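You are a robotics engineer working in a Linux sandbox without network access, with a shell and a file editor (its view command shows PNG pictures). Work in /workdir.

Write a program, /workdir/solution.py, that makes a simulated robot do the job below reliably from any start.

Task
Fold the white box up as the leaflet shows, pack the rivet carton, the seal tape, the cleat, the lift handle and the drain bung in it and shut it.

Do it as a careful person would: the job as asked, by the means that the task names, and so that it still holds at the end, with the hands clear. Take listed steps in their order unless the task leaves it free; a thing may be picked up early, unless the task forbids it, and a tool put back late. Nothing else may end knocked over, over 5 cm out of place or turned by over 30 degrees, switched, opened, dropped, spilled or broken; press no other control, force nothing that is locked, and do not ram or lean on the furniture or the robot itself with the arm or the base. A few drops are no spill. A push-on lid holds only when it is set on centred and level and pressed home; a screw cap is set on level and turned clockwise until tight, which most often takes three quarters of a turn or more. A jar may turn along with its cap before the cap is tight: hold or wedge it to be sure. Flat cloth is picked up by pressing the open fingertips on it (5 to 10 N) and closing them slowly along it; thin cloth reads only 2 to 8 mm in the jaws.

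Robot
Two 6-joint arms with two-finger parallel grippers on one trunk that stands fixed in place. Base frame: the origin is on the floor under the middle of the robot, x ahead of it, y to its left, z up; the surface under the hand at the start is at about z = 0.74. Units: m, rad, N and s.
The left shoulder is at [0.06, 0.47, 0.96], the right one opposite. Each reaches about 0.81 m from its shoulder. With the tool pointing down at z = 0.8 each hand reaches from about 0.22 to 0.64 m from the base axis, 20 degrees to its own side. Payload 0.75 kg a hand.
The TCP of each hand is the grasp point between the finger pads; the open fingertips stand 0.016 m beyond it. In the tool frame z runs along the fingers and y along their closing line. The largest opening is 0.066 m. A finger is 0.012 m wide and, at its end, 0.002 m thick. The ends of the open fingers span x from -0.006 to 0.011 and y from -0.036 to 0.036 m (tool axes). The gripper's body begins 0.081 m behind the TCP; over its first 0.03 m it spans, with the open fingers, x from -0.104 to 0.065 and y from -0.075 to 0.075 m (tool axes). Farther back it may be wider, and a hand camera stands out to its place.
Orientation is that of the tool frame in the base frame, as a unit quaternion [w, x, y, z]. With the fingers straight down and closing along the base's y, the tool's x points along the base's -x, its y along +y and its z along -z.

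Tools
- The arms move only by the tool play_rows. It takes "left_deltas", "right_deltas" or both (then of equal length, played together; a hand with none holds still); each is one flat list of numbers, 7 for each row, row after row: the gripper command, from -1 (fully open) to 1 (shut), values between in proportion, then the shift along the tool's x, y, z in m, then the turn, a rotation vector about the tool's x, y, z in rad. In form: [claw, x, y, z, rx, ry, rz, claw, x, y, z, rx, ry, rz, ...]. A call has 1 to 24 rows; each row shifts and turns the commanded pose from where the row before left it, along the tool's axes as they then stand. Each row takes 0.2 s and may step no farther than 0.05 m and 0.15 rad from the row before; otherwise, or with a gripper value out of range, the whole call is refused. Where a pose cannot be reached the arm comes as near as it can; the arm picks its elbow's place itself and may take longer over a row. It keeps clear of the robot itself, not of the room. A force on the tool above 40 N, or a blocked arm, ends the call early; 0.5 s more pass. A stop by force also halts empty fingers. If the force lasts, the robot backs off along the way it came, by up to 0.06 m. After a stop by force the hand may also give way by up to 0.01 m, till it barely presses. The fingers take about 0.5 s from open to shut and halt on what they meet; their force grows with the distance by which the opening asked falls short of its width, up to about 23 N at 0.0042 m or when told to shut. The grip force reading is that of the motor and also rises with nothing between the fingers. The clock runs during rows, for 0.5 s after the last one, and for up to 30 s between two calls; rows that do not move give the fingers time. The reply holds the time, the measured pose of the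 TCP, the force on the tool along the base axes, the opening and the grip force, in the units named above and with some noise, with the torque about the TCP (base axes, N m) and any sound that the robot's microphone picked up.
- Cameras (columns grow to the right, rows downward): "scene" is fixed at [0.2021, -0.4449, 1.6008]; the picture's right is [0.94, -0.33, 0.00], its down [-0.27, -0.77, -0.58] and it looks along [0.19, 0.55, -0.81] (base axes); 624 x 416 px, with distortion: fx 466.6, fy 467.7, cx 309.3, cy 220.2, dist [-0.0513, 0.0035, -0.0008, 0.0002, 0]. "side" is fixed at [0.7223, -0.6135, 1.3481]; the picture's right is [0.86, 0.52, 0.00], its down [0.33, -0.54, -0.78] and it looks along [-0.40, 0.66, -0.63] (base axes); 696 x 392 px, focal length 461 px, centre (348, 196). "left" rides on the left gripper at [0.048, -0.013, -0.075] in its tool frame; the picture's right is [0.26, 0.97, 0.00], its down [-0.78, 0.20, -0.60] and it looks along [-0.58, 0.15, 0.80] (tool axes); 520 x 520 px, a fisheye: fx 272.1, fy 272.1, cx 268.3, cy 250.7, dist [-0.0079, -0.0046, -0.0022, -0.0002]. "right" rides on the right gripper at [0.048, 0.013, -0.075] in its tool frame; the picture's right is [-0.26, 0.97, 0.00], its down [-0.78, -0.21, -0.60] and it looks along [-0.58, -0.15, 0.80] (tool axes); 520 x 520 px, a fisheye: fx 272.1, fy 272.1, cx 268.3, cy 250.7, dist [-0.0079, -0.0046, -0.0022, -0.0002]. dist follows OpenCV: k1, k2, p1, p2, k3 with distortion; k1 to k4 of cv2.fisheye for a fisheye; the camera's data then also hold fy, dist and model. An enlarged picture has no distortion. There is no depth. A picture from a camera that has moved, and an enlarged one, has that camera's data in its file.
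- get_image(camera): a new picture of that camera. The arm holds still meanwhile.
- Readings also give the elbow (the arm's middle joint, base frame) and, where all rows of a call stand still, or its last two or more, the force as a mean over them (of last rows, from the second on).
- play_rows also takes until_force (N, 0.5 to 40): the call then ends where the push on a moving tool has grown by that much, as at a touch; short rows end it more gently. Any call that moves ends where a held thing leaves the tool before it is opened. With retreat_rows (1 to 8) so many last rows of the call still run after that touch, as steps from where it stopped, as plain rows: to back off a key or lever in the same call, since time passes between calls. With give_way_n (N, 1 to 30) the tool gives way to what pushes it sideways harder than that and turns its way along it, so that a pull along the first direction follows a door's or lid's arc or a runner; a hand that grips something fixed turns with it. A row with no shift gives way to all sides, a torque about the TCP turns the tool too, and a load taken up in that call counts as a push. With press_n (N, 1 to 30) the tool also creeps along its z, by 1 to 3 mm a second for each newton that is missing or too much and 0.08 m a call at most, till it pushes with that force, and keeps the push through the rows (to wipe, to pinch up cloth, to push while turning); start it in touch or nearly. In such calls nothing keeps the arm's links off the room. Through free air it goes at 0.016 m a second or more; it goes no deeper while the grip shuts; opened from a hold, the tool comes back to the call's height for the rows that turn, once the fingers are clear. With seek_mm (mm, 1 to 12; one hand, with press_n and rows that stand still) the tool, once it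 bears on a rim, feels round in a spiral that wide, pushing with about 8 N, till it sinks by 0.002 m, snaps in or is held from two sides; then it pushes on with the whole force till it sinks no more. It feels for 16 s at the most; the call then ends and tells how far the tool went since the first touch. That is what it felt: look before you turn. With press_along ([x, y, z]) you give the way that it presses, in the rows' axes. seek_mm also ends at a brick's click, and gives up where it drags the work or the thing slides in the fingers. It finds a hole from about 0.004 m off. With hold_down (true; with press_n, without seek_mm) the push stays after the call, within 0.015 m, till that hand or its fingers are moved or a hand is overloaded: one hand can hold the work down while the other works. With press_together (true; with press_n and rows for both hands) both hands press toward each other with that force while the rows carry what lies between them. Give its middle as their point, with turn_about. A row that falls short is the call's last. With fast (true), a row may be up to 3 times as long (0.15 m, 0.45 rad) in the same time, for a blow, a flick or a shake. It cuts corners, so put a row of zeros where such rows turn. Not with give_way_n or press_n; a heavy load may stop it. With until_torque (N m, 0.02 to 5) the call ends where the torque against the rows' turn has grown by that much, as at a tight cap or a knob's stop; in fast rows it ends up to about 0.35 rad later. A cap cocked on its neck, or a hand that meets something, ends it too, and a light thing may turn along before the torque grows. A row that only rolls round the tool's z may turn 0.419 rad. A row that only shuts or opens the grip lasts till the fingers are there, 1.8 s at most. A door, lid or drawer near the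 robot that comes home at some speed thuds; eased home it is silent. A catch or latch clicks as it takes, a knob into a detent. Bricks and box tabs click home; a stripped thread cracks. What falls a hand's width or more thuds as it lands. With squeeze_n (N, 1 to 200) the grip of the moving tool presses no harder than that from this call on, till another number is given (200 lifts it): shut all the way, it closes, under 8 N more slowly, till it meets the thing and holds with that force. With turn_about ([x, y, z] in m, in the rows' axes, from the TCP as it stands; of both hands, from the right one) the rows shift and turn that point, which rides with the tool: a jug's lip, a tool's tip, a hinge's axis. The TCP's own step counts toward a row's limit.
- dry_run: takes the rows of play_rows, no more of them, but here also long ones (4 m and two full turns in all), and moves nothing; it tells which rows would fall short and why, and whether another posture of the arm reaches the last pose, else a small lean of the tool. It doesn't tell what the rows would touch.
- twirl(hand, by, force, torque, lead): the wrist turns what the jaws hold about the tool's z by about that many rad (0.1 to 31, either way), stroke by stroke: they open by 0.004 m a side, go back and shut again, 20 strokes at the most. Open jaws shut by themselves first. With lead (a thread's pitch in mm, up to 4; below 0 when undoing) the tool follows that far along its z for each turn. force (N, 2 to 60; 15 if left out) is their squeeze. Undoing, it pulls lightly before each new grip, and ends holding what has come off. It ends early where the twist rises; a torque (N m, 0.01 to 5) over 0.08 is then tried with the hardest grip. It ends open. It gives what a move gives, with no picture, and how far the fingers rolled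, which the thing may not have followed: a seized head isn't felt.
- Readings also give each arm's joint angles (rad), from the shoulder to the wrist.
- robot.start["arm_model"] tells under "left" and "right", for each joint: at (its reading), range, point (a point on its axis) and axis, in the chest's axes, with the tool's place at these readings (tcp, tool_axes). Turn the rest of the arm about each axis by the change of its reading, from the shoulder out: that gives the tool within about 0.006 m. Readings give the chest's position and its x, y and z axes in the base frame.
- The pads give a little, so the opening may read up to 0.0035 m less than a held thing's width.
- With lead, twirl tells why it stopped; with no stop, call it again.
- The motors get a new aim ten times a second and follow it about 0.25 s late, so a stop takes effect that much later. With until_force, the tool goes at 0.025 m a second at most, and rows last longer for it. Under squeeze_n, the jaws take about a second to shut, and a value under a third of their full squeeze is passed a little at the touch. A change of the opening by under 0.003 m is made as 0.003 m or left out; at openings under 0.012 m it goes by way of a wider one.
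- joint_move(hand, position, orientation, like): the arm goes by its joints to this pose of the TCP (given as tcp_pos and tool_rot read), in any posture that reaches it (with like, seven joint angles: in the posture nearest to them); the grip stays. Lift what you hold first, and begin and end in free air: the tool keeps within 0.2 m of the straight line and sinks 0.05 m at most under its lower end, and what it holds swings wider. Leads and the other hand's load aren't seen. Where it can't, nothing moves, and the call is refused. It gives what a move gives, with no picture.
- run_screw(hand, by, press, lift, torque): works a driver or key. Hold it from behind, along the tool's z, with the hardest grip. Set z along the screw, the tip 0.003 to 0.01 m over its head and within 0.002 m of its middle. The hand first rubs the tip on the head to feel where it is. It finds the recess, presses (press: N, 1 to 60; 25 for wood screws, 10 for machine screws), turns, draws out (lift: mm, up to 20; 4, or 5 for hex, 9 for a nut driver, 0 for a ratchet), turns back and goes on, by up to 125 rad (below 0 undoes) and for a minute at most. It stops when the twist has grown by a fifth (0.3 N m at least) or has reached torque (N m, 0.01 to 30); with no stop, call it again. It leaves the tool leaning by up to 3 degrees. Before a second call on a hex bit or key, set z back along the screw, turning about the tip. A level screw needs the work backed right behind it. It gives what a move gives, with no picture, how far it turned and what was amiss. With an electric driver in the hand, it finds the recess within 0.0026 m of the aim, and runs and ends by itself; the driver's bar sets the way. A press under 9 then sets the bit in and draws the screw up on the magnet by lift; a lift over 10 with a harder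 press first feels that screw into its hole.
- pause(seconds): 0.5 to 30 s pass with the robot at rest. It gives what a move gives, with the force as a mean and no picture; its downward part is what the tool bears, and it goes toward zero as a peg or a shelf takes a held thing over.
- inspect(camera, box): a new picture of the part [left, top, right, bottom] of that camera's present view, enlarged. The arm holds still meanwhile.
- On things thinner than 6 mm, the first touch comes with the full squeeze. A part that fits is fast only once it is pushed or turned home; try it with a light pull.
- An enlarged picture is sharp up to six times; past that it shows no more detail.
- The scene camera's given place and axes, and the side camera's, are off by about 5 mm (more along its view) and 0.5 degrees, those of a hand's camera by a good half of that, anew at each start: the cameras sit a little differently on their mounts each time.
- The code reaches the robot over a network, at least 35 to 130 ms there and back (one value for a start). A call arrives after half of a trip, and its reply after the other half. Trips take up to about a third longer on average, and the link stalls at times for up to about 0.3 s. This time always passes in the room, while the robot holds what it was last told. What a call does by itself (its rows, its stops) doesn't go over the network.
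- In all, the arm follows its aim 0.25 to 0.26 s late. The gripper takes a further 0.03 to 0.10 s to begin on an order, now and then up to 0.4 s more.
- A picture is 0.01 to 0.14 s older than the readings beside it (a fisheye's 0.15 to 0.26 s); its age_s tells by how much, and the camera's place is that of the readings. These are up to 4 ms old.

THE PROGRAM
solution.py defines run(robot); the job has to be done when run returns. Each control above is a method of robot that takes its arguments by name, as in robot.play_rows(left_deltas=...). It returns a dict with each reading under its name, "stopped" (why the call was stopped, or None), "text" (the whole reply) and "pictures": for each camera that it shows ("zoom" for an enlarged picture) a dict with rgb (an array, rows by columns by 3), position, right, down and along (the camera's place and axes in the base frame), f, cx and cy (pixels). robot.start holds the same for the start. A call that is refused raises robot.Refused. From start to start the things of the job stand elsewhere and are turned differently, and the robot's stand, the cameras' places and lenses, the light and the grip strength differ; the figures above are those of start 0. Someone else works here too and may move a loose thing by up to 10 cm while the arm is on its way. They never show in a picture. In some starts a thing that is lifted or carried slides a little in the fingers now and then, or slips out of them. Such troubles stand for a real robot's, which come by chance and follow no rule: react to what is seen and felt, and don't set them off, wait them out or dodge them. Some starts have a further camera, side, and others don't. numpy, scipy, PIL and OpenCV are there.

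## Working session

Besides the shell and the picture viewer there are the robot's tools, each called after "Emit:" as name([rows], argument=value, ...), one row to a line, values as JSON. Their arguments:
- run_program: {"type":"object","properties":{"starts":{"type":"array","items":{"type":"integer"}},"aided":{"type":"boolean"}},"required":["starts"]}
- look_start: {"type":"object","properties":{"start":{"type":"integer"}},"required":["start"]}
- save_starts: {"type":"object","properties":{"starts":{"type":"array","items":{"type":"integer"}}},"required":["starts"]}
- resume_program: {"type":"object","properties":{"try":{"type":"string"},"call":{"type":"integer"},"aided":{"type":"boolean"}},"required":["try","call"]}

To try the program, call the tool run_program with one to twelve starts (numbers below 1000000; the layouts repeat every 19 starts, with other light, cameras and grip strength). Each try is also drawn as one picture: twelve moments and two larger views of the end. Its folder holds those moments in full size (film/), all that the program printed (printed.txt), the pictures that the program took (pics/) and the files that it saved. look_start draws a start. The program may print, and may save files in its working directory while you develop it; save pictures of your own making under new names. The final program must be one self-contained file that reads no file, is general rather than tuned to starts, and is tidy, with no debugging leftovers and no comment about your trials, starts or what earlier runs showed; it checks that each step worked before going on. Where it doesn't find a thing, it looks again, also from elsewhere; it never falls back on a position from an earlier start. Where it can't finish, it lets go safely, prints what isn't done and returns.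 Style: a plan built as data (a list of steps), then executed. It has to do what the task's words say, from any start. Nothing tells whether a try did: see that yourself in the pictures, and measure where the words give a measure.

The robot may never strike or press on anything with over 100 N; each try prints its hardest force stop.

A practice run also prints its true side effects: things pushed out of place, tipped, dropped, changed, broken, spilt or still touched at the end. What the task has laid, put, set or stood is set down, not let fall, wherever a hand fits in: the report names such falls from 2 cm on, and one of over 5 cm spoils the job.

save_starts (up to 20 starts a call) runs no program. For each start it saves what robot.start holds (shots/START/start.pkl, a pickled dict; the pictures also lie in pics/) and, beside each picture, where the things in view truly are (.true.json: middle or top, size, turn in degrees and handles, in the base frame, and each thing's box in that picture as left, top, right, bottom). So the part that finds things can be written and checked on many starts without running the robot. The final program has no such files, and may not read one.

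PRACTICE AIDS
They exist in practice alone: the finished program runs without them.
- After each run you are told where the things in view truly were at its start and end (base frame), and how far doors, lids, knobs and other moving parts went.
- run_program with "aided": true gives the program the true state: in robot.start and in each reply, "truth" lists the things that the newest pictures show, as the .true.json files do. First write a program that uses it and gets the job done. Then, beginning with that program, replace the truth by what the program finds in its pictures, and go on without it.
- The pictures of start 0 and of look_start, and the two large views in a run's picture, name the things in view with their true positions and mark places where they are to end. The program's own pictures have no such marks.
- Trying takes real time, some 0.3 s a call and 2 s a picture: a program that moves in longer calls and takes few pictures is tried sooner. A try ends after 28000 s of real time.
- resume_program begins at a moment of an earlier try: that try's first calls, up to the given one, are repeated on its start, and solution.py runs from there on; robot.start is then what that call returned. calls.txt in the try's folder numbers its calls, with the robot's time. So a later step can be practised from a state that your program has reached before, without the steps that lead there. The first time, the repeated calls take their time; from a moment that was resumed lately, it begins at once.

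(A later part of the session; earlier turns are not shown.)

```bash
cd /workdir && python3 dev/final.py && wc solution.py && cp solution.py /tmp/solution_104.py && sed -n 1,420p solution.py
```

```text
undefined set()
unused []
2171 lines; longest 133
  2170  13818 107967 solution.py
"""Fold a flat mailer box up, pack five things in it and shut it, with two arms.

The job is the list PLAN near the end. A model of the box (its place and the angle of every crease) is fitted to the
pictures before and after each step; the hands' paths are worked out from that model and checked against it.
"""
import contextlib
import functools
import itertools
import re

import numpy as np
import cv2
from scipy.spatial.transform import Rotation as Rot
from scipy.optimize import least_squares
from scipy.spatial.distance import cdist
from scipy import ndimage

HANDS = ("left", "right")
SIDE = {"left": 1.0, "right": -1.0}
OTHER = {"left": "right", "right": "left"}


def first(pair):
    return pair[0]


def unit(v):
    v = np.asarray(v, float)
    return v / np.linalg.norm(v)


def rotm(v):
    return cv2.Rodrigues(np.asarray(v, float))[0]


def rotv(m):
    return Rot.from_matrix(m).as_rotvec()


def rx(a):
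    c, s = np.cos(a), np.sin(a)
    return np.array([[1, 0, 0], [0, c, -s], [0, s, c]])


def ry(a):
    c, s = np.cos(a), np.sin(a)
    return np.array([[c, 0, s], [0, 1, 0], [-s, 0, c]])


def rz(a):
    c, s = np.cos(a), np.sin(a)
    return np.array([[c, -s, 0], [s, c, 0], [0, 0, 1]])


def pose(p, r):
    t = np.eye(4)
    t[:3, :3], t[:3, 3] = r, p
    return t


def inv(t):
    return pose(-t[:3, :3].T @ t[:3, 3], t[:3, :3].T)


def read_pose(reply, hand):
    w, x, y, z = reply[hand + "_tool_rot"]
    return pose(reply[hand + "_tcp_pos"], Rot.from_quat([x, y, z, w]).as_matrix())


DOWN = np.diag([-1.0, 1.0, -1.0])
UPPER, FORE, HAND = np.array([0.05955, 0.0, 0.3]), 0.3, 0.1998
LIMITS = np.array([[-3.05, 3.05], [-1.81, 1.22], [0.035, 2.95], [-3.05, 3.05], [-1.83, 2.199], [-3.05, 3.05]])


def shoulder(hand):
    return np.array([0.06, 0.47 * SIDE[hand], 0.96])


def chain(hand, q):
    """Tool pose, and a point on each joint's axis with that axis."""
    s = -SIDE[hand]
    r1 = rz(s * q[0])
    r2 = r1 @ ry(q[1])
    r3 = r2 @ ry(q[2])
    r4 = r3 @ rz(s * q[3])
    r5 = r4 @ ry(q[4])
    p0 = shoulder(hand)
    elbow = p0 + r2 @ UPPER
    wrist = elbow + FORE * r3[:, 2]
    points = np.array([p0, p0, elbow, wrist, wrist, wrist])
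    axes = np.array([[0, 0, s], r1[:, 1], r1[:, 1], s * r3[:, 2], r4[:, 1], s * r5[:, 2]])
    return pose(wrist + HAND * r5[:, 2], r5 @ rz(s * q[5])), points, axes


def fk(hand, q):
    return chain(hand, q)[0]


def jacobian(hand, q):
    t, points, axes = chain(hand, q)
    return np.vstack([np.cross(axes, t[:3, 3] - points).T, axes.T])


def ik(hand, t):
    """Joint angles (elbow up, wrist bent forward) for a tool pose; stretched out when it is too far."""
    s = -SIDE[hand]
    w = t[:3, 3] - HAND * t[:3, 2] - shoulder(hand)
    head, d, a = np.arctan2(w[1], w[0]), np.linalg.norm(w), np.linalg.norm(UPPER)
    d = min(d, a + FORE - 1e-4)
    skew = np.arctan2(UPPER[0], UPPER[2])
    q2 = np.arctan2(np.hypot(w[0], w[1]), w[2]) - np.arccos((a * a + d * d - FORE ** 2) / (2 * a * d)) - skew
    q3 = np.pi - np.arccos((a * a + FORE ** 2 - d * d) / (2 * a * FORE)) + skew
    m = (rz(head) @ ry(q2 + q3)).T @ t[:3, :3]
    return np.array([s * head, q2, q3, s * np.arctan2(m[1, 2], m[0, 2]), np.arccos(np.clip(m[2, 2], -1, 1)),
                     s * np.arctan2(m[2, 1], -m[2, 0])])


class Camera:
    """A picture with its lens and its place."""

    def __init__(self, pic):
        self.rgb = np.asarray(pic["rgb"])
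        self.f = np.array([pic["f"], pic.get("fy", pic["f"])], float)
        self.c = np.array([pic["cx"], pic["cy"]], float)
        self.model, self.dist = pic.get("model"), pic.get("dist")
        u, _, vt = np.linalg.svd(np.column_stack([pic["right"], pic["down"], pic["along"]]))
        self.t = pose(pic["position"], u @ vt)

    def lens(self, p):
        """Pixels of points given in the camera's axes."""
        if self.model == "fisheye":
            r = np.maximum(np.hypot(p[..., 0], p[..., 1]), 1e-9)
            th, k = np.arctan2(r, p[..., 2]), self.dist
            t2 = np.minimum(th, 1.6) ** 2
            xy = p[..., :2] * (th * (1 + t2 * (k[0] + t2 * (k[1] + t2 * (k[2] + t2 * k[3])))) / r)[..., None]
        else:
            xy = p[..., :2] / np.maximum(p[..., 2:], 1e-4)
            if self.dist is not None:
                k1, k2, p1, p2, k3 = self.dist
                x, y = np.clip(xy[..., 0], -1.5, 1.5), np.clip(xy[..., 1], -1.5, 1.5)
                r2 = x * x + y * y
                g = 1 + r2 * (k1 + r2 * (k2 + r2 * k3))
                xy = np.stack([x * g + 2 * p1 * x * y + p2 * (r2 + 2 * x * x),
                               y * g + p1 * (r2 + 2 * y * y) + 2 * p2 * x * y], -1)
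        return xy * self.f + self.c - 0.5

    def project(self, p):
        return self.lens((np.asarray(p, float) - self.t[:3, 3]) @ self.t[:3, :3])


def sample(img, px, border=0.0):
    px = np.clip(np.asarray(px, np.float32), -50, 5000)
    flat = px.reshape(-1, px.shape[-2], 2)
    out = cv2.remap(img, flat[..., 0], flat[..., 1], cv2.INTER_LINEAR, borderValue=border)
    return out.reshape(px.shape[:-1] + img.shape[2:])


def find_steps(img, u, n, reach, hidden=None):
    """Where the picture darkens most along the normals n from the pixels u: offset and depth."""
    s = np.arange(-reach - 1.5, reach + 1.6, 0.5)
    px = u[:, None] + n[:, None] * s[None, :, None]
    profile = sample(img, px)
    fall = profile[:, :-4] - profile[:, 4:]
    if hidden is not None:
        fall = fall * (sample(hidden, px, 1.0)[:, 2:-2] < 0.01)
    s = s[2:-2]
    k = 1 + np.argmax((fall * (1 - 0.4 * (s / (reach + 1)) ** 2))[:, 1:-1], axis=1)
    i = np.arange(len(k))
    a, b, c = fall[i, k - 1], fall[i, k], fall[i, k + 1]
    depth = np.where((b >= a) & (b >= c), b, 0)
    return s[k] + 0.25 * np.clip((a - c) / np.minimum(a - 2 * b + c, -1e-6), -2, 2), depth


# ---------------------------------------------------------------- the box and how it is seen
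TABLE, BOARD = 0.74, 0.003
UP = np.array([0.0, 0.0, 1.0])


def box_panels():
    """Each panel: parent, a point of its crease, the way out from it, outline (mm), cut edges."""
    def both(half):
        return half + [(-u, v) for u, v in half[::-1]]

    tabs = [(99.2, -132.5), (95.8, -179.7), (73.5, -179.7), (71.5, -182.7), (40.5, -182.7), (38.5, -179.7)]
    out = {
        "base": (None, (0, 0), (1, 0), both([(101.5, -76.5), (101.5, 76.5)]), []),
        "front": ("base", (0, -76.5), (0, -1), both([(103, -76.5), (103, -125.6)]), [0, 2]),
        "top": ("front", (0, -125.6), (0, -1), both([(99.2, -125.6), (99.2, -132.5)]), [0, 2]),
        "inner": ("top", (0, -132.5), (0, -1), both(tabs), range(11)),
        "back": ("base", (0, 76.5), (0, 1), both([(101.8, 76.5), (101.8, 125.6)]), [0, 2]),
        "lid": ("back", (0, 125.6), (0, 1), both([(96.5, 125.6), (96.5, 268.5)]), []),
        "flap": ("lid", (0, 268.5), (0, 1), both([(92.7, 268.5), (81, 310)]), [0, 1, 2]),
    }
    for s, name in ((-1, "near"), (1, "far")):
        def at(points):
            return [(s * u, v) for u, v in points]
        out[name] = ("base", (s * 101.5, 0), (s, 0), at([(101.5, -74), (151, -74), (151, 74), (101.5, 74)]), [1])
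        out[name + " front ear"] = (name, (s * 127, -73), (0, -1), at(
            [(105.2, -73), (105.2, -133.5), (139, -133.5), (149.2, -113.5), (149.2, -73)]), range(4))
        out[name + " back ear"] = (name, (s * 127, 73), (0, 1), at(
            [(105, 73), (105, 129.6), (139, 129.6), (149.2, 109.6), (149.2, 73)]), range(4))
        out[name + " wing"] = ("lid", (s * 96.5, 197), (s, 0), at(
            [(96.5, 132), (104.5, 133.5), (113.5, 138.5), (122, 148.5), (130, 160), (138.5, 177), (138.5, 246.5),
             (96.5, 263)]), range(7))
    return out


PANELS = box_panels()
NAMES = list(PANELS)
INDEX = {name: k for k, name in enumerate(NAMES)}
OUTLINES = [np.array(PANELS[name][3], float) / 1000 for name in NAMES]


def cut_edges(step=0.004):
    """Points along the cut edges of the flat blank: panel, place, outward normal."""
    rows = []
    slots = [np.array([(37.7, -72.7), (37.7, -68), (74.5, -68), (74.5, -72.7)]) * [s, 1] / 1000 for s in (-1, 1)]
    shapes = [(k, OUTLINES[k], PANELS[name][4], 1) for k, name in enumerate(NAMES)]
    for k, poly, cuts, out in shapes + [(0, slot, [1, 3], -1) for slot in slots]:
        nxt = np.roll(poly, -1, 0)
        turn = out * np.sign(np.sum(poly[:, 0] * nxt[:, 1] - poly[:, 1] * nxt[:, 0]))
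        for e in cuts:
            d = nxt[e] - poly[e]
            count = int(np.linalg.norm(d) / step)
            rows += [[k, *(poly[e] + d * (j + 0.5) / count), 0, *(turn * unit([d[1], -d[0]])), 0] for j in range(count)]
    rows = np.array(rows)
    return rows[:, 0].astype(int), rows[:, 1:4], rows[:, 4:7]


def carried_by():
    """[i, k] tells whether the crease of panel k moves panel i."""
    m = np.eye(len(NAMES), dtype=bool)
    for k, name in enumerate(NAMES[1:], 1):
        m[k] |= m[INDEX[PANELS[name][0]]]
    return m


EDGE_PANEL, EDGE_AT, EDGE_OUT = cut_edges()
CARRIED = carried_by()


def in_polygon(p, poly):
    a, b = poly[None], np.roll(poly, -1, 0)[None]
    x, y = p[:, :1], p[:, 1:2]
    span = b[..., 1] - a[..., 1]
    cross = a[..., 0] + (y - a[..., 1]) * (b[..., 0] - a[..., 0]) / np.where(span == 0, 1e-12, span)
    return (((a[..., 1] > y) != (b[..., 1] > y)) & (x < cross)).sum(1) % 2 == 1


class Box:
    """The place of the box's floor (under its middle) and the angle of every crease."""

    def __init__(self, x, y, yaw):
        self.t = pose([x, y, TABLE], rz(yaw))
        self.angles, self.locked = np.zeros(len(NAMES)), {}

    def copy(self, angles=()):
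        other = Box(0, 0, 0)
        other.t, other.angles, other.locked = self.t.copy(), self.angles.copy(), self.locked
        for name in angles:
            other[name] = angles[name]
        return other

    def put(self, x, y, yaw):
        other = self.copy()
        other.t = Box(x, y, yaw).t
        return other

    def lock(self):
        """From now on the tray is rigid."""
        self.locked = {name: 90 for name in NAMES if name.endswith(("front", "far", "ear"))} | {"top": 87, "inner": 93}
        self.angles = self.copy(self.locked).angles

    @property
    def lid_angles(self):
        return [self[name] for name in ("back", "lid", "flap")]

    @property
    def yaw(self):
        return np.arctan2(self.t[1, 0], self.t[0, 0])

    def __getitem__(self, name):
        return np.degrees(self.angles[INDEX[name]])

    def __setitem__(self, name, degrees):
        self.angles[INDEX[name]] = np.radians(degrees)

    def frames(self):
        """For each panel: its transform from the flat blank, a point of its crease, the crease's axis."""
        ts, points, axes = [self.t @ pose(UP * BOARD / 2, np.eye(3))], [self.t[:3, 3]], [UP]
        for k, name in enumerate(NAMES[1:], 1):
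            parent, at, out = PANELS[name][:3]
            p, a, t = np.array([*at, 0]) / 1000, np.array([out[1], -out[0], 0.0]), ts[INDEX[parent]]
            r = rotm(a * self.angles[k])
            ts.append(t @ pose(p - r @ p, r))
            points.append(t[:3, :3] @ p + t[:3, 3])
            axes.append(t[:3, :3] @ a)
        return np.array(ts), np.array(points), np.array(axes)

    def seen_edges(self, eye, pick=slice(None)):
        """Points on the cut edges, their outward normals, the normals of their panels and whether the eye sees them."""
        ts, panel = self.frames()[0], EDGE_PANEL[pick]
        r = ts[panel, :3, :3]
        p, free = np.einsum("nij,nj->ni", r, EDGE_AT[pick]) + ts[panel, :3, 3], np.ones(len(panel), bool)
        for k, t in enumerate(ts):
            a, e = (p - t[:3, 3]) @ t[:3, :3], (eye - t[:3, 3]) @ t[:3, :3]
            i = np.flatnonzero((a[:, 2] * e[2] < 0) & (panel != k) & free)
            if len(i):
                hit = a[i] + (e - a[i]) * (a[i, 2] / (a[i, 2] - e[2]))[:, None]
                free[i[in_polygon(hit, OUTLINES[k])]] = False
        return p, np.einsum("nij,nj->ni", r, EDGE_OUT[pick]), r[:, :, 2], free


class View(Camera):
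    """A picture made ready for finding the rims of white board."""

    def __init__(self, pic, name, q=None):
        super().__init__(pic)
        self.name, self.q, self.given = name, q, self.t.copy()
        rgb = cv2.GaussianBlur(self.rgb.astype(np.float32), (0, 0), 0.8)
        self.white = np.percentile(rgb[..., 0], 95)
        self.blue = rgb[..., 2] / self.white
        smooth = cv2.GaussianBlur(rgb, (0, 0), 1.2)
        self.pale = (smooth[..., 2] + 1) / (smooth[..., 0] + 1)
        self.dark = smooth[..., 0] < 0.45 * self.white
        bulk = cv2.morphologyEx((self.dark & (self.pale > 0.7)).astype(np.uint8), cv2.MORPH_OPEN, np.ones((7, 7)))
        self.hidden = cv2.dilate(bulk, np.ones((9, 9))).astype(np.float32)

    def to_rim(self):
        """For each of twelve directions: how far each pixel is from a step that way from white to brown."""
        gx, gy = (cv2.Sobel(-self.pale, cv2.CV_32F, k, 1 - k) for k in (1, 0))
        steps = (cv2.Canny(np.int16(gx * 1000), np.int16(gy * 1000), 110, 220, L2gradient=True) > 0) & (self.hidden == 0)
        way = np.arctan2(gy, gx)
        return np.array([cv2.distanceTransform(np.uint8(~(steps & (np.cos(way - k * np.pi / 6) > 0.9))), cv2.DIST_L2, 3)
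                         for k in range(12)])

    def to_line(self):
        """How far each pixel is from a thin dark line."""
        dip = cv2.morphologyEx(self.blue, cv2.MORPH_BLACKHAT, np.ones((11, 11)))
        return cv2.distanceTransform(np.uint8((dip < 0.07) | (self.hidden > 0)), cv2.DIST_L2, 3)

    def bare(self):
        """How deep each pixel lies in the bare table. Board seen edge-on or from below is brown too, but not smooth."""
        brown = (self.pale < 0.72 * np.percentile(self.pale[~self.dark], 95)) & (self.hidden == 0)
        deep = cv2.distanceTransform(np.uint8(brown), cv2.DIST_L2, 3) > 6
        if deep.any():
            light = cv2.GaussianBlur(self.rgb.mean(2, dtype=np.float32), (0, 0), 0.8)
            detail = cv2.GaussianBlur(np.abs(light - cv2.GaussianBlur(light, (0, 0), 1.6)), (0, 0), 1.0)
            brown &= ~deep | (detail < 3.2 * np.median(detail[deep]))
        return cv2.distanceTransform(np.uint8(brown), cv2.DIST_L2, 3)

    def pixels(self, p, length):
        """How many pixels a length spans at these points."""
        return 1.5 + length * self.f[0] / np.linalg.norm(p - self.t[:3, 3], axis=-1)

    def stray(self, p, slack):
        """How clearly (0 to 1) the table shows where these points of board should be."""
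        return np.clip(sample(self.bare, self.project(p), 0.0) / self.pixels(p, slack) - 0.5, 0, 1)

    def support(self, p, n, slack):
        """How well (0 to 1) rim points with pixel normals n lie on such steps, when they may be off by slack (m)."""
        u = np.round(self.project(p)).astype(int)
        inside = np.clip(u, 0, np.array(self.pale.shape[::-1]) - 1)
        way = np.round(np.arctan2(n[:, 1], n[:, 0]) * 6 / np.pi).astype(int) % 12
        return np.maximum(1 - self.to_rim[way, inside[..., 1], inside[..., 0]] / self.pixels(p, slack), 0) * (u == inside).all(-1)

    def rims(self, box, pick=slice(None)):
        """The rims of the faces turned to the camera: points, pixels, outward pixel normals, whether in sight."""
        p, out, face, free = box.seen_edges(self.t[:3, 3], pick)
        slant = self.facing(p, face)
        p = p + face * (np.sign(slant) * BOARD / 2)[:, None]
        u = self.project(p)
        t = self.project(p + 1e-4 * np.cross(face, out)) - u
        n = np.column_stack([t[:, 1], -t[:, 0]]) / np.maximum(np.linalg.norm(t, axis=1), 1e-9)[:, None]
        n *= np.sign(((self.project(p + 1e-4 * out) - u) * n).sum(1))[:, None]
        return p, u, n, free & (np.abs(slant) > 0.1)

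    def facing(self, p, normal):
        """The cosines between normals and the way to the camera; zero where the picture does not show the point."""
        ray = self.t[:3, 3] - p
        shown = (ray @ self.t[:3, 2] < -0.02) & (sample(self.hidden, self.project(p), 1.0) < 0.01)
        return shown * (ray * normal).sum(1) / np.linalg.norm(ray, axis=1)

    def evidence(self, box, pick):
        """How much speaks for these edges: steps from white to brown at the rims, dark lines where a cut faces the camera."""
        p, out, _, free = box.seen_edges(self.t[:3, 3], pick)
        rim, _, n, shown = self.rims(box, pick)
        steps = shown * self.support(rim, n, 0.003) - 1.5 * self.stray(p, 0.004)
        lines = np.maximum(1 - sample(self.to_line, self.project(p)) / self.pixels(p, 0.002), 0) - 0.3
        return steps[(out[:, 2] > -0.7) | (p[:, 2] > TABLE + 0.012)].sum() + lines[free & (self.facing(p, out) > 0.4)].sum()


def nudged(t, x):
    return pose(t[:3, 3] + x[:3], rotm(x[3:]) @ t[:3, :3])


def difference(a, b):
    return np.r_[a[:3, 3] - b[:3, 3], rotv(a[:3, :3] @ b[:3, :3].T)]


def refine(box, views, reaches, place, creases, slack):
    """Fit the box's place, its creases and the cameras to the rims seen; the last three are how far each may be off."""
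    n = 6 + len(NAMES)
    sigma = np.maximum(np.r_[place, creases, np.tile(slack, len(views))], 1e-7)
    x, before, cams = np.zeros(len(sigma)), box.copy(), [v.t.copy() for v in views]
    for reach in reaches:
        _, points, axes = box.frames()
        found = []
        for j, v in enumerate(views):
            p, u, nrm, free = v.rims(box)
            v.sought, v.matched = free, np.zeros(len(p), bool)
            if not free.any():
                continue
            i = np.flatnonzero(free)
            off, depth = find_steps(v.blue, u[i], nrm[i], reach, v.hidden)
            i, off = i[depth > 0.06], off[depth > 0.06]
            v.matched[i] = np.abs(off) < 1.3
```

```bash
cd /workdir && python3 dev/mk.py all && wc -l solution.py && cat /tmp/c4.py | head -30
```

```text
2300 solution.py
import glob,pickle,os,sys,numpy as np
for d in sorted(d for a in sys.argv[1:] for d in glob.glob(f'runs/{a}*')):
    if not os.path.exists(d+'/log.pkl'): continue
    log=pickle.load(open(d+'/log.pkl','rb')); L={}; out=[]
    for e in log:
        for t in e.get('truth') or []:
            if 'leaflet' in t['name']:
                k=t['centre'][1]>-0.15; p=np.r_[t['centre'][:2],t['yaw']]
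                if k in L and (np.linalg.norm(p[:2]-L[k][-1][:2])>0.003): out.append(f"@{e['n']} {((p-L[k][0])*[1000,1000,1]).round().astype(int)}"); L[k].append(p)
                L.setdefault(k,[p])
    if out: print(os.path.basename(d),*out)
```

Emit:
run_program(starts=[305,312], aided=true)

```text
start 305: the program ran to its end; ended at 943 s after 548 calls; force stops 0; side effects: none; picture: runs/104_start305/film.png
truly, at the start (base frame, m): white box middle [0.31, 0.175, 0.741], turned -1.0 degrees; rivet carton middle [0.394, -0.08, 0.75], turned -134.0 degrees; white box inside top [0.31, 0.177, 0.743], turned -1.0 degrees; seal tape middle [0.524, -0.23, 0.749], turned -107.0 degrees; cleat middle [0.368, -0.257, 0.749], turned 150.0 degrees; lift handle middle [0.513, -0.061, 0.75], turned 115.0 degrees; drain bung middle [0.295, -0.109, 0.75], turned 32.0 degrees; lamp rocker middle [0.37, -0.33, 0.759], turned -87.0 degrees; white box front wall middle [0.308, 0.074, 0.741], turned to -0.0 degrees (shut 90.0, open 0.0); white box wall top middle [0.307, 0.046, 0.741], turned to -0.0 degrees (shut 90.0, open 0.0); white box inner wall middle [0.307, 0.019, 0.741], turned to -0.0 degrees (shut 90.0, open 0.0); white box right front ear middle [0.434, 0.071, 0.741], turned to -0.0 degrees (shut 90.0, open 0.0); voltmeter middle [0.455, -0.345, 0.754], turned -86.0 degrees; white box right side middle [0.436, 0.173, 0.741], turned to 0.0 degrees (shut 90.0, open 0.0); lamp rocker middle [0.37, -0.386, 0.759], turned -94.0 degrees; white box left front ear middle [0.182, 0.075, 0.741], turned to -0.0 degrees (shut 90.0, open 0.0)
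truly, at the end (base frame, m): white box middle [0.345, 0.08, 0.741], turned -5.0 degrees; rivet carton middle [0.372, 0.078, 0.753], turned -93.0 degrees; white box inside top [0.345, 0.082, 0.743], turned -5.0 degrees; seal tape middle [0.319, 0.056, 0.752], turned -59.0 degrees; lift handle middle [0.411, 0.078, 0.753], turned 85.0 degrees; lamp rocker middle [0.37, -0.386, 0.759], turned -94.0 degrees; lamp rocker middle [0.37, -0.442, 0.759], turned -88.0 degrees; lamp rocker middle [0.37, -0.33, 0.759], turned -87.0 degrees; horn rocker middle [0.37, -0.498, 0.759], turned -92.0 degrees; power outlet barrel middle [0.455, -0.42, 0.76], turned -90.0 degrees; voltmeter middle [0.455, -0.345, 0.754], turned -86.0 degrees; main switch grip middle [0.455, -0.488, 0.756], turned -96.0 degrees; cube relay middle [0.53, -0.421, 0.758], turned -93.0 degrees; cube relay middle [0.53, -0.355, 0.758], turned -85.0 degrees; white box left back ear middle [0.278, 0.16, 0.766], turned to 89.4 degrees (shut 90.0, open 0.0); white box back wall middle [0.352, 0.157, 0.766], turned to 87.5 degrees (shut 90.0, open 0.0)
truly, parts that move: white box front wall turns from 90 (shut) to 0 (open) degrees: -0 at the start, -4.5 to 90.6 on the way, 89.4 at the end; white box wall top turns from 90 (shut) to 0 (open) degrees: -0 at the start, -0.1 to 97.3 on the way, 87.5 at the end; white box inner wall turns from 90 (shut) to 0 (open) degrees: -0 at the start, -0 to 110.3 on the way, 91.6 at the end; white box right front ear turns from 90 (shut) to 0 (open) degrees: -0 at the start, -27.9 to 153.2 on the way, 89.6 at the end; white box right side turns from 90 (shut) to 0 (open) degrees: 0 at the start, 0 to 148.4 on the way, 90 at the end; white box left front ear turns from 90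 (shut) to 0 (open) degrees: -0 at the start, -29.7 to 151.9 on the way, 89.6 at the end; white box lid flap turns from 90 (shut) to 0 (open) degrees: 0 at the start, -11.7 to 116.8 on the way, 86 at the end; white box lid turns from 90 (shut) to 0 (open) degrees: 0 at the start, -9 to 93.7 on the way, 93.7 at the end

start 312: the program ran to its end; ended at 1014 s after 598 calls; force stops 0; side effects: none; picture: runs/104_start312/film.png
truly, at the start (base frame, m): white box middle [0.414, 0.066, 0.741], turned -7.0 degrees; rivet carton middle [0.511, -0.313, 0.75], turned 100.0 degrees; white box inside top [0.415, 0.068, 0.743], turned -7.0 degrees; seal tape middle [0.512, -0.201, 0.749], turned 89.0 degrees; cleat middle [0.635, -0.118, 0.749], turned 175.0 degrees; lift handle middle [0.582, -0.198, 0.75], turned 102.0 degrees; drain bung middle [0.42, -0.189, 0.75], turned 17.0 degrees; white box left side middle [0.289, 0.081, 0.741], turned to 0.0 degrees (shut 90.0, open 0.0); lamp rocker middle [0.37, -0.38, 0.759], turned -87.0 degrees; white box inner wall middle [0.396, -0.089, 0.741], turned to -0.0 degrees (shut 90.0, open 0.0); white box left front ear middle [0.277, -0.021, 0.741], turned to -0.0 degrees (shut 90.0, open 0.0); white box front wall middle [0.402, -0.034, 0.741], turned to -0.0 degrees (shut 90.0, open 0.0); white box wall top middle [0.399, -0.062, 0.741], turned to -0.0 degrees (shut 90.0, open 0.0); white box left back ear middle [0.301, 0.181, 0.741], turned to 0.0 degrees (shut 90.0, open 0.0); white box back wall middle [0.426, 0.167, 0.741], turned to -0.0 degrees (shut 90.0, open 0.0); voltmeter middle [0.455, -0.395, 0.754], turned -86.0 degrees
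truly, at the end (base frame, m): white box middle [0.366, 0.072, 0.741], turned -12.0 degrees; rivet carton middle [0.392, 0.062, 0.753], turned 75.0 degrees; white box inside top [0.367, 0.074, 0.743], turned -12.0 degrees; seal tape middle [0.346, 0.058, 0.752], turned -125.0 degrees; cleat middle [0.302, 0.085, 0.752], turned -100.0 degrees; lift handle middle [0.429, 0.058, 0.753], turned 79.0 degrees; drain bung middle [0.351, 0.108, 0.759], turned 78.0 degrees; lamp rocker middle [0.37, -0.38, 0.759], turned -87.0 degrees; lamp rocker middle [0.37, -0.436, 0.759], turned -94.0 degrees; lamp rocker middle [0.37, -0.492, 0.759], turned -88.0 degrees; horn rocker middle [0.37, -0.548, 0.759], turned -92.0 degrees; voltmeter middle [0.455, -0.395, 0.754], turned -86.0 degrees; power outlet barrel middle [0.455, -0.47, 0.76], turned -90.0 degrees; main switch grip middle [0.455, -0.538, 0.756], turned -96.0 degrees; cube relay middle [0.53, -0.405, 0.758], turned -85.0 degrees; cube relay middle [0.53, -0.471, 0.758], turned -93.0 degrees
truly, parts that move: white box left side turns from 90 (shut) to 0 (open) degrees: 0 at the start, 0 to 149.4 on the way, 89.7 at the end; white box inner wall turns from 90 (shut) to 0 (open) degrees: -0 at the start, -0 to 109.8 on the way, 89.5 at the end; white box left front ear turns from 90 (shut) to 0 (open) degrees: -0 at the start, -31.4 to 154.5 on the way, 89.6 at the end; white box front wall turns from 90 (shut) to 0 (open) degrees: -0 at the start, -2.9 to 90.5 on the way, 89.4 at the end; white box wall top turns from 90 (shut) to 0 (open) degrees: -0 at the start, -0.1 to 97.4 on the way, 89.6 at the end; white box left back ear turns from 90 (shut) to 0 (open) degrees: 0 at the start, -31.8 to 154.6 on the way, 86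 at the end; white box back wall turns from 90 (shut) to 0 (open) degrees: -0 at the start, -1.1 to 90.5 on the way, 87.5 at the end; white box left lid wing turns from 90 (shut) to 0 (open) degrees: 0 at the start, 0 to 164.4 on the way, 89.6 at the end
```

```bash
cd /workdir && python3 /tmp/c4.py 104; bash dev/t.sh 104; python3 dev/inside.py 104; cat dev/packing.py
```

```text
# 104_start305 548 take the hands away t=942.6
TROUBLE 312 fold the far wing - the box is not seen where it should be ['fold_wing', 'watch']
# 104_start312 598 take the hands away t=1014.0
TROUBLE 89 fold the far side up - the side did not come off the table ['fold_side', 'start_side']
104_start305 rive[27, 0, 12] seal[-24, -26, 11] clea[-63, 0, 11] lift[66, 4, 12] drai[-23, 33, 12] tilt 15
104_start312 rive[28, -4, 12] seal[-17, -18, 11] clea[-65, -1, 11] lift[65, -1, 12] drai[-22, 32, 18] tilt 28


# ---------------------------------------------------------------- planning how a thing gets into the box
class Packer:
    """Finds a hand, a grip and a place to set a thing down: in the box, or first at a handier spot on the table."""

    def __init__(self, rig, box, thing):
        self.rig, self.box, self.thing, self.balls = rig, box, thing, box_balls(box, 0.015)
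        self.ways = [(hand, grip) for grip in thing.grips() for hand in HANDS[::-1]]
        self.into_box = {}
        for hand, grip in self.ways:
            if grip[2] == 0 and thing.width(grip[0]) == thing.grip[2]:
                room, slot = max(((self.room(hand, grip, t), t) for t in slots(box, thing, grip[0])), key=first)
                if room > 0:
                    self.into_box[hand, grip] = slot

    def room(self, hand, grip, t):
        """The spare room of a hand at the thing, if that lay at t, and on its way up from there."""
        rig, goal = self.rig, grasp(self.thing, t, *grip)
        room = min(joint_room(rig.joints_for(hand, g)) for g in (goal, goal.but(UP * CARRY)))
        if room < -0.004:
            return room - 1
        q = rig.joints_for(hand, goal)
        if in_tray(self.box, t):
            gap = goal.gap - 0.01
            return min(rig.room(**{hand: goal}), tray_room(self.box, rig.cal.tool(hand, q), gap, body(hand, q, gap)))
        return min(room, rig.room(**{hand: goal}), apart(body(hand, q, goal.gap), self.balls) - 0.012)

    def takes(self, ways, t):
        """These ways to take the thing at t with their room, the best first."""
        return sorted(((min(self.room(*way, t), 0.003), way) for way in ways), key=first, reverse=True)

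    def spots(self):
        """Free places on the table, the nearest first."""
        spots = table_grid((0.45, -0.05), 0.2, 0.025, TABLE).reshape(-1, 3)
        for p in sorted(spots, key=lambda p: np.linalg.norm(p - self.thing.t[:3, 3])):
            ball = np.array([[*p, self.thing.size[0] / 2 + 0.012]])
            if p[0] > 0.29 and min(self.rig.ground.room(ball), apart(ball, self.balls)) > 0 and not in_tray(self.box, pose(p, DOWN)):
                yield from (pose(p, rz(yaw)) for yaw in np.radians(np.arange(0, 360, 30)))

    def plan(self):
        direct = self.takes(self.into_box, self.thing.t)[:1]
        takes = self.takes(self.ways, self.thing.t)
        if not direct or direct[0][0] < min(takes[0][0] - 0.004, 0):
            takes = [way for room, way in takes[:6] if room > max(takes[0][0] - 0.002, -0.02)]
            for t in self.spots() if takes else ():
                way = next(((hand, grip) for hand, grip in takes if self.room(hand, grip[:2], t) > 0), None)
                if way and any(self.room(*onward, t) > 0.005 for onward in self.into_box):
                    return *way, t
        if direct and direct[0][0] > -0.02:
            return *direct[0][1], self.into_box[direct[0][1]]
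        return self.fetch()

    def fetch(self):
        """A grip on the near end of a far thing, and a place to draw it to."""
        thing, options = self.thing, []
        for (hand, (turn, tilt, _)), skew, share in itertools.product(self.ways, (-28, -14, 0, 14, 28), (0.05, 0.3, 0.5)):
            if abs(tilt) >= 32 and (not skew or thing.width(turn) < 0.04):
                grip = turn, tilt, skew, share * min(thing.width(turn + 90), 0.04 if thing.round else 0.06)
                room = self.rig.rooms(**{hand: grasp(thing, thing.t, *grip)})
                room = min(room[hand + " joints"] + 0.008, room[hand + " table"] + 0.003, room[hand + " deck"],
                           0.2 * room[hand + " things"] + 0.007, 0.006)
                options.append((room - 0.002 * share - 0.00003 * abs(skew), hand, grip))
        room, hand, grip = max(options)
        require(room > -0.002, f"no hand can get at the {thing.name}")
        pull = unit((shoulder(hand) - thing.t[:3, 3]) * [1, 1, 0])
        return hand, grip, pose(thing.t[:3, 3] + 0.06 * pull, thing.t[:3, :3])
```

View /workdir/runs/104_start312/film.png

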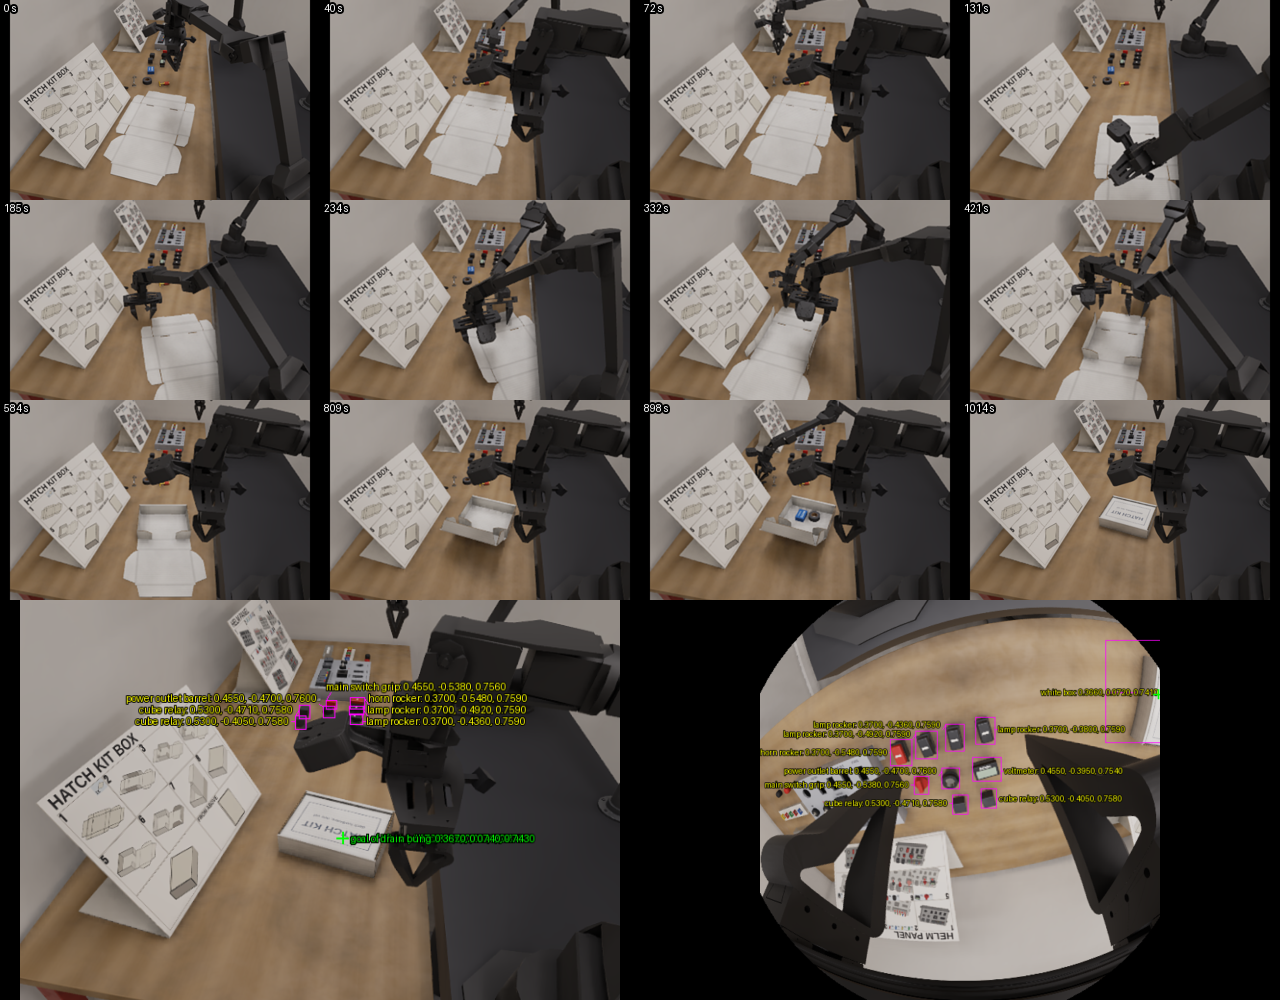

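```bash
cd /workdir && python3 dev/final.py && cp solution.py /tmp/solution_105.py
```

```text
undefined set()
unused []
2171 lines; longest 133
```

Emit:
run_program(starts=[314,315,316,317,318,319,320,321,322,324])

```text
start 314: the program ran to its end; ended at 983 s after 538 calls; force stops 0; side effects: none; picture: runs/105_start314/film.png
truly, at the start (base frame, m): white box middle [0.361, 0.203, 0.741], turned 33.0 degrees; rivet carton middle [0.633, -0.125, 0.75], turned 114.0 degrees; white box inside top [0.36, 0.205, 0.743], turned 33.0 degrees; seal tape middle [0.407, -0.084, 0.749], turned -85.0 degrees; cleat middle [0.513, -0.008, 0.749], turned 67.0 degrees; lift handle middle [0.262, -0.1, 0.75], turned -104.0 degrees; drain bung middle [0.391, -0.158, 0.75], turned -30.0 degrees; white box back wall middle [0.306, 0.288, 0.741], turned to -0.0 degrees (shut 90.0, open 0.0); white box front wall middle [0.416, 0.118, 0.741], turned to -0.0 degrees (shut 90.0, open 0.0); white box right side middle [0.467, 0.272, 0.741], turned to 0.0 degrees (shut 90.0, open 0.0); white box left side middle [0.255, 0.135, 0.741], turned to 0.0 degrees (shut 90.0, open 0.0); white box wall top middle [0.431, 0.095, 0.741], turned to -0.0 degrees (shut 90.0, open 0.0); white box right back ear middle [0.412, 0.356, 0.741], turned to 0.0 degrees (shut 90.0, open 0.0); white box left back ear middle [0.2, 0.22, 0.741], turned to 0.0 degrees (shut 90.0, open 0.0); white box inner wall middle [0.445, 0.072, 0.741], turned to -0.0 degrees (shut 90.0, open 0.0); white box right front ear middle [0.522, 0.185, 0.741], turned to -0.0 degrees (shut 90.0, open 0.0)
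truly, at the end (base frame, m): white box middle [0.326, 0.084, 0.741], turned 0.0 degrees; rivet carton middle [0.354, 0.081, 0.753], turned 91.0 degrees; white box inside top [0.326, 0.085, 0.743], turned 0.0 degrees; seal tape middle [0.304, 0.058, 0.752], turned 122.0 degrees; cleat middle [0.26, 0.08, 0.752], turned 91.0 degrees; lift handle middle [0.394, 0.08, 0.753], turned -90.0 degrees; drain bung middle [0.302, 0.115, 0.753], turned 90.0 degrees; lamp rocker middle [0.37, -0.386, 0.759], turned -94.0 degrees; lamp rocker middle [0.37, -0.442, 0.759], turned -88.0 degrees; lamp rocker middle [0.37, -0.33, 0.759], turned -87.0 degrees; horn rocker middle [0.37, -0.498, 0.759], turned -92.0 degrees; power outlet barrel middle [0.455, -0.42, 0.76], turned -90.0 degrees; voltmeter middle [0.455, -0.345, 0.754], turned -86.0 degrees; main switch grip middle [0.455, -0.488, 0.756], turned -96.0 degrees; cube relay middle [0.53, -0.421, 0.758], turned -93.0 degrees; cube relay middle [0.53, -0.355, 0.758], turned -85.0 degrees
truly, parts that move: white box back wall turns from 90 (shut) to 0 (open) degrees: -0 at the start, -1 to 90.5 on the way, 87.6 at the end; white box front wall turns from 90 (shut) to 0 (open) degrees: -0 at the start, -3.4 to 90.5 on the way, 89.4 at the end; white box right side turns from 90 (shut) to 0 (open) degrees: 0 at the start, 0 to 152.2 on the way, 89.8 at the end; white box left side turns from 90 (shut) to 0 (open) degrees: 0 at the start, 0 to 146.4 on the way, 89 at the end; white box wall top turns from 90 (shut) to 0 (open) degrees: -0 at the start, -0.1 to 97.3 on the way, 88.4 at the end; white box right back ear turns from 90 (shut) to 0 (open) degrees: 0 at the start, -41.5 to 152.5 on the way, 90.1 at the end; white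 box left back ear turns from 90 (shut) to 0 (open) degrees: 0 at the start, -23 to 154.3 on the way, 89.4 at the end; white box inner wall turns from 90 (shut) to 0 (open) degrees: -0 at the start, -0 to 110.4 on the way, 90.7 at the end
Done: find the blank and the things
Done: fold the far side up
Done: fold the near side up
Done: fold the near back ear in
Done: fold the far back ear in
Done: fold the far front ear in
Done: fold the near front ear in
Done: raise the front wall
Done: roll the inner wall over
Done: press the tabs home
Done: lift the lid off the table
Done: fold the far wing
Done: crease the far wing (attempt 2)
Done: fold the near wing
Done: crease the near wing
Done: fold the flap
Done: bring the tray near the things
Done: pack the rivet carton
Done: pack the seal tape
Done: pack the cleat
Done: pack the lift handle
Done: pack the drain bung
Done: shut the lid
Done: take the hands away

start 315: the program ran to its end; ended at 1102 s after 607 calls; force stops 0; side effects: none; picture: runs/105_start315/film.png
truly, at the start (base frame, m): white box middle [0.436, 0.242, 0.741], turned 36.0 degrees; rivet carton middle [0.559, 0.044, 0.75], turned -89.0 degrees; white box inside top [0.435, 0.244, 0.743], turned 36.0 degrees; seal tape middle [0.622, -0.07, 0.749], turned -14.0 degrees; cleat middle [0.489, -0.026, 0.749], turned 74.0 degrees; lift handle middle [0.269, 0.052, 0.75], turned -88.0 degrees; drain bung middle [0.295, -0.041, 0.75], turned -7.0 degrees; white box back wall middle [0.376, 0.324, 0.741], turned to -0.0 degrees (shut 90.0, open 0.0); white box right side middle [0.538, 0.317, 0.741], turned to 0.0 degrees (shut 90.0, open 0.0); white box front wall middle [0.496, 0.161, 0.741], turned to -0.0 degrees (shut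 90.0, open 0.0); white box wall top middle [0.512, 0.138, 0.741], turned to -0.0 degrees (shut 90.0, open 0.0); white box left side middle [0.334, 0.168, 0.741], turned to 0.0 degrees (shut 90.0, open 0.0); white box right back ear middle [0.478, 0.398, 0.741], turned to 0.0 degrees (shut 90.0, open 0.0); white box right front ear middle [0.598, 0.234, 0.741], turned to -0.0 degrees (shut 90.0, open 0.0); white box inner wall middle [0.528, 0.116, 0.741], turned to -0.0 degrees (shut 90.0, open 0.0); white box left back ear middle [0.275, 0.249, 0.741], turned to 0.0 degrees (shut 90.0, open 0.0)
truly, at the end (base frame, m): white box middle [0.365, 0.195, 0.741], turned 11.0 degrees; rivet carton middle [0.395, 0.2, 0.753], turned 103.0 degrees; white box inside top [0.365, 0.196, 0.743], turned 11.0 degrees; seal tape middle [0.352, 0.17, 0.752], turned 91.0 degrees; lift handle middle [0.429, 0.214, 0.753], turned 102.0 degrees; drain bung middle [0.337, 0.221, 0.753], turned 101.0 degrees; horn rocker middle [0.37, -0.398, 0.759], turned -92.0 degrees; lamp rocker middle [0.37, -0.342, 0.759], turned -88.0 degrees; lamp rocker middle [0.37, -0.286, 0.759], turned -94.0 degrees; main switch grip middle [0.455, -0.388, 0.756], turned -96.0 degrees; white box left back ear middle [0.278, 0.252, 0.766], turned to 89.4 degrees (shut 90.0, open 0.0); white box back wall middle [0.35, 0.271, 0.766], turned to 87.9 degrees (shut 90.0, open 0.0); lamp rocker middle [0.37, -0.23, 0.759], turned -87.0 degrees; power outlet barrel middle [0.455, -0.32, 0.76], turned -90.0 degrees; white box right back ear middle [0.423, 0.281, 0.766], turned to 89.5 degrees (shut 90.0, open 0.0); white box lid middle [0.364, 0.201, 0.787], turned to 94.7 degrees (shut 90.0, open 0.0)
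truly, parts that move: white box back wall turns from 90 (shut) to 0 (open) degrees: -0 at the start, -1 to 90.5 on the way, 87.9 at the end; white box right side turns from 90 (shut) to 0 (open) degrees: 0 at the start, 0 to 144.6 on the way, 89.7 at the end; white box front wall turns from 90 (shut) to 0 (open) degrees: -0 at the start, -2.6 to 90.6 on the way, 89.4 at the end; white box wall top turns from 90 (shut) to 0 (open) degrees: -0 at the start, -0.1 to 97.4 on the way, 91.1 at the end; white box left side turns from 90 (shut) to 0 (open) degrees: 0 at the start, 0 to 148.9 on the way, 89.7 at the end; white box right back ear turns from 90 (shut) to 0 (open) degrees: 0 at the start, -18.8 to 154.7 on the way, 89.5 at the end; white box right front ear turns from 90 (shut) to 0 (open) degrees: -0 at the start, -18.5 to 154.3 on the way, 89.6 at the end; white box inner wall turns from 90 (shut) to 0 (open) degrees: -0 at the start, -0 to 110.9 on the way, 88.1 at the end
Done: find the blank and the things
Done: fold the far side up
Done: fold the near side up (attempt 2)
Done: fold the near back ear in
Done: fold the far back ear in
Done: fold the far front ear in
Done: fold the near front ear in
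Done: raise the front wall
Done: roll the inner wall over
Done: press the tabs home
Done: lift the lid off the table
Done: fold the far wing
Done: crease the far wing
Done: fold the near wing
Done: crease the near wing
Done: fold the flap
Done: bring the tray near the things
Done: pack the rivet carton
Done: pack the seal tape
Done: pack the cleat
Done: pack the lift handle
Done: pack the drain bung
Done: shut the lid
Done: take the hands away

start 316: the program ran to its end; ended at 938 s after 523 calls; force stops 0; side effects: none; picture: runs/105_start316/film.png
truly, at the start (base frame, m): white box middle [0.414, 0.212, 0.741], turned 1.0 degrees; rivet carton middle [0.304, -0.219, 0.75], turned -29.0 degrees; white box inside top [0.414, 0.214, 0.743], turned 1.0 degrees; seal tape middle [0.539, -0.081, 0.749], turned -146.0 degrees; cleat middle [0.554, -0.271, 0.749], turned 38.0 degrees; lift handle middle [0.353, -0.049, 0.75], turned 119.0 degrees; drain bung middle [0.443, -0.11, 0.75], turned -19.0 degrees; white box left front ear middle [0.29, 0.107, 0.741], turned to -0.0 degrees (shut 90.0, open 0.0); white box front wall middle [0.416, 0.111, 0.741], turned to -0.0 degrees (shut 90.0, open 0.0); white box wall top middle [0.417, 0.083, 0.741], turned to -0.0 degrees (shut 90.0, open 0.0); white box left side middle [0.288, 0.21, 0.741], turned to 0.0 degrees (shut 90.0, open 0.0); white box inner wall middle [0.418, 0.056, 0.741], turned to -0.0 degrees (shut 90.0, open 0.0); white box left back ear middle [0.286, 0.311, 0.741], turned to 0.0 degrees (shut 90.0, open 0.0); white box back wall middle [0.412, 0.314, 0.741], turned to -0.0 degrees (shut 90.0, open 0.0); white box right front ear middle [0.542, 0.113, 0.741], turned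 to -0.0 degrees (shut 90.0, open 0.0); white box right side middle [0.541, 0.215, 0.741], turned to 0.0 degrees (shut 90.0, open 0.0)
truly, at the end (base frame, m): white box middle [0.342, 0.108, 0.741], turned -12.0 degrees; rivet carton middle [0.372, 0.099, 0.753], turned -101.0 degrees; white box inside top [0.342, 0.109, 0.743], turned -12.0 degrees; seal tape middle [0.313, 0.081, 0.752], turned -107.0 degrees; cleat middle [0.277, 0.12, 0.752], turned 78.0 degrees; lift handle middle [0.406, 0.091, 0.753], turned 78.0 degrees; drain bung middle [0.325, 0.141, 0.753], turned 78.0 degrees; lamp rocker middle [0.37, -0.386, 0.759], turned -94.0 degrees; lamp rocker middle [0.37, -0.442, 0.759], turned -88.0 degrees; lamp rocker middle [0.37, -0.33, 0.759], turned -87.0 degrees; horn rocker middle [0.37, -0.498, 0.759], turned -92.0 degrees; power outlet barrel middle [0.455, -0.42, 0.76], turned -90.0 degrees; voltmeter middle [0.455, -0.345, 0.754], turned -86.0 degrees; main switch grip middle [0.455, -0.488, 0.756], turned -96.0 degrees; white box left back ear middle [0.285, 0.195, 0.766], turned to 89.4 degrees (shut 90.0, open 0.0); cube relay middle [0.53, -0.421, 0.758], turned -93.0 degrees
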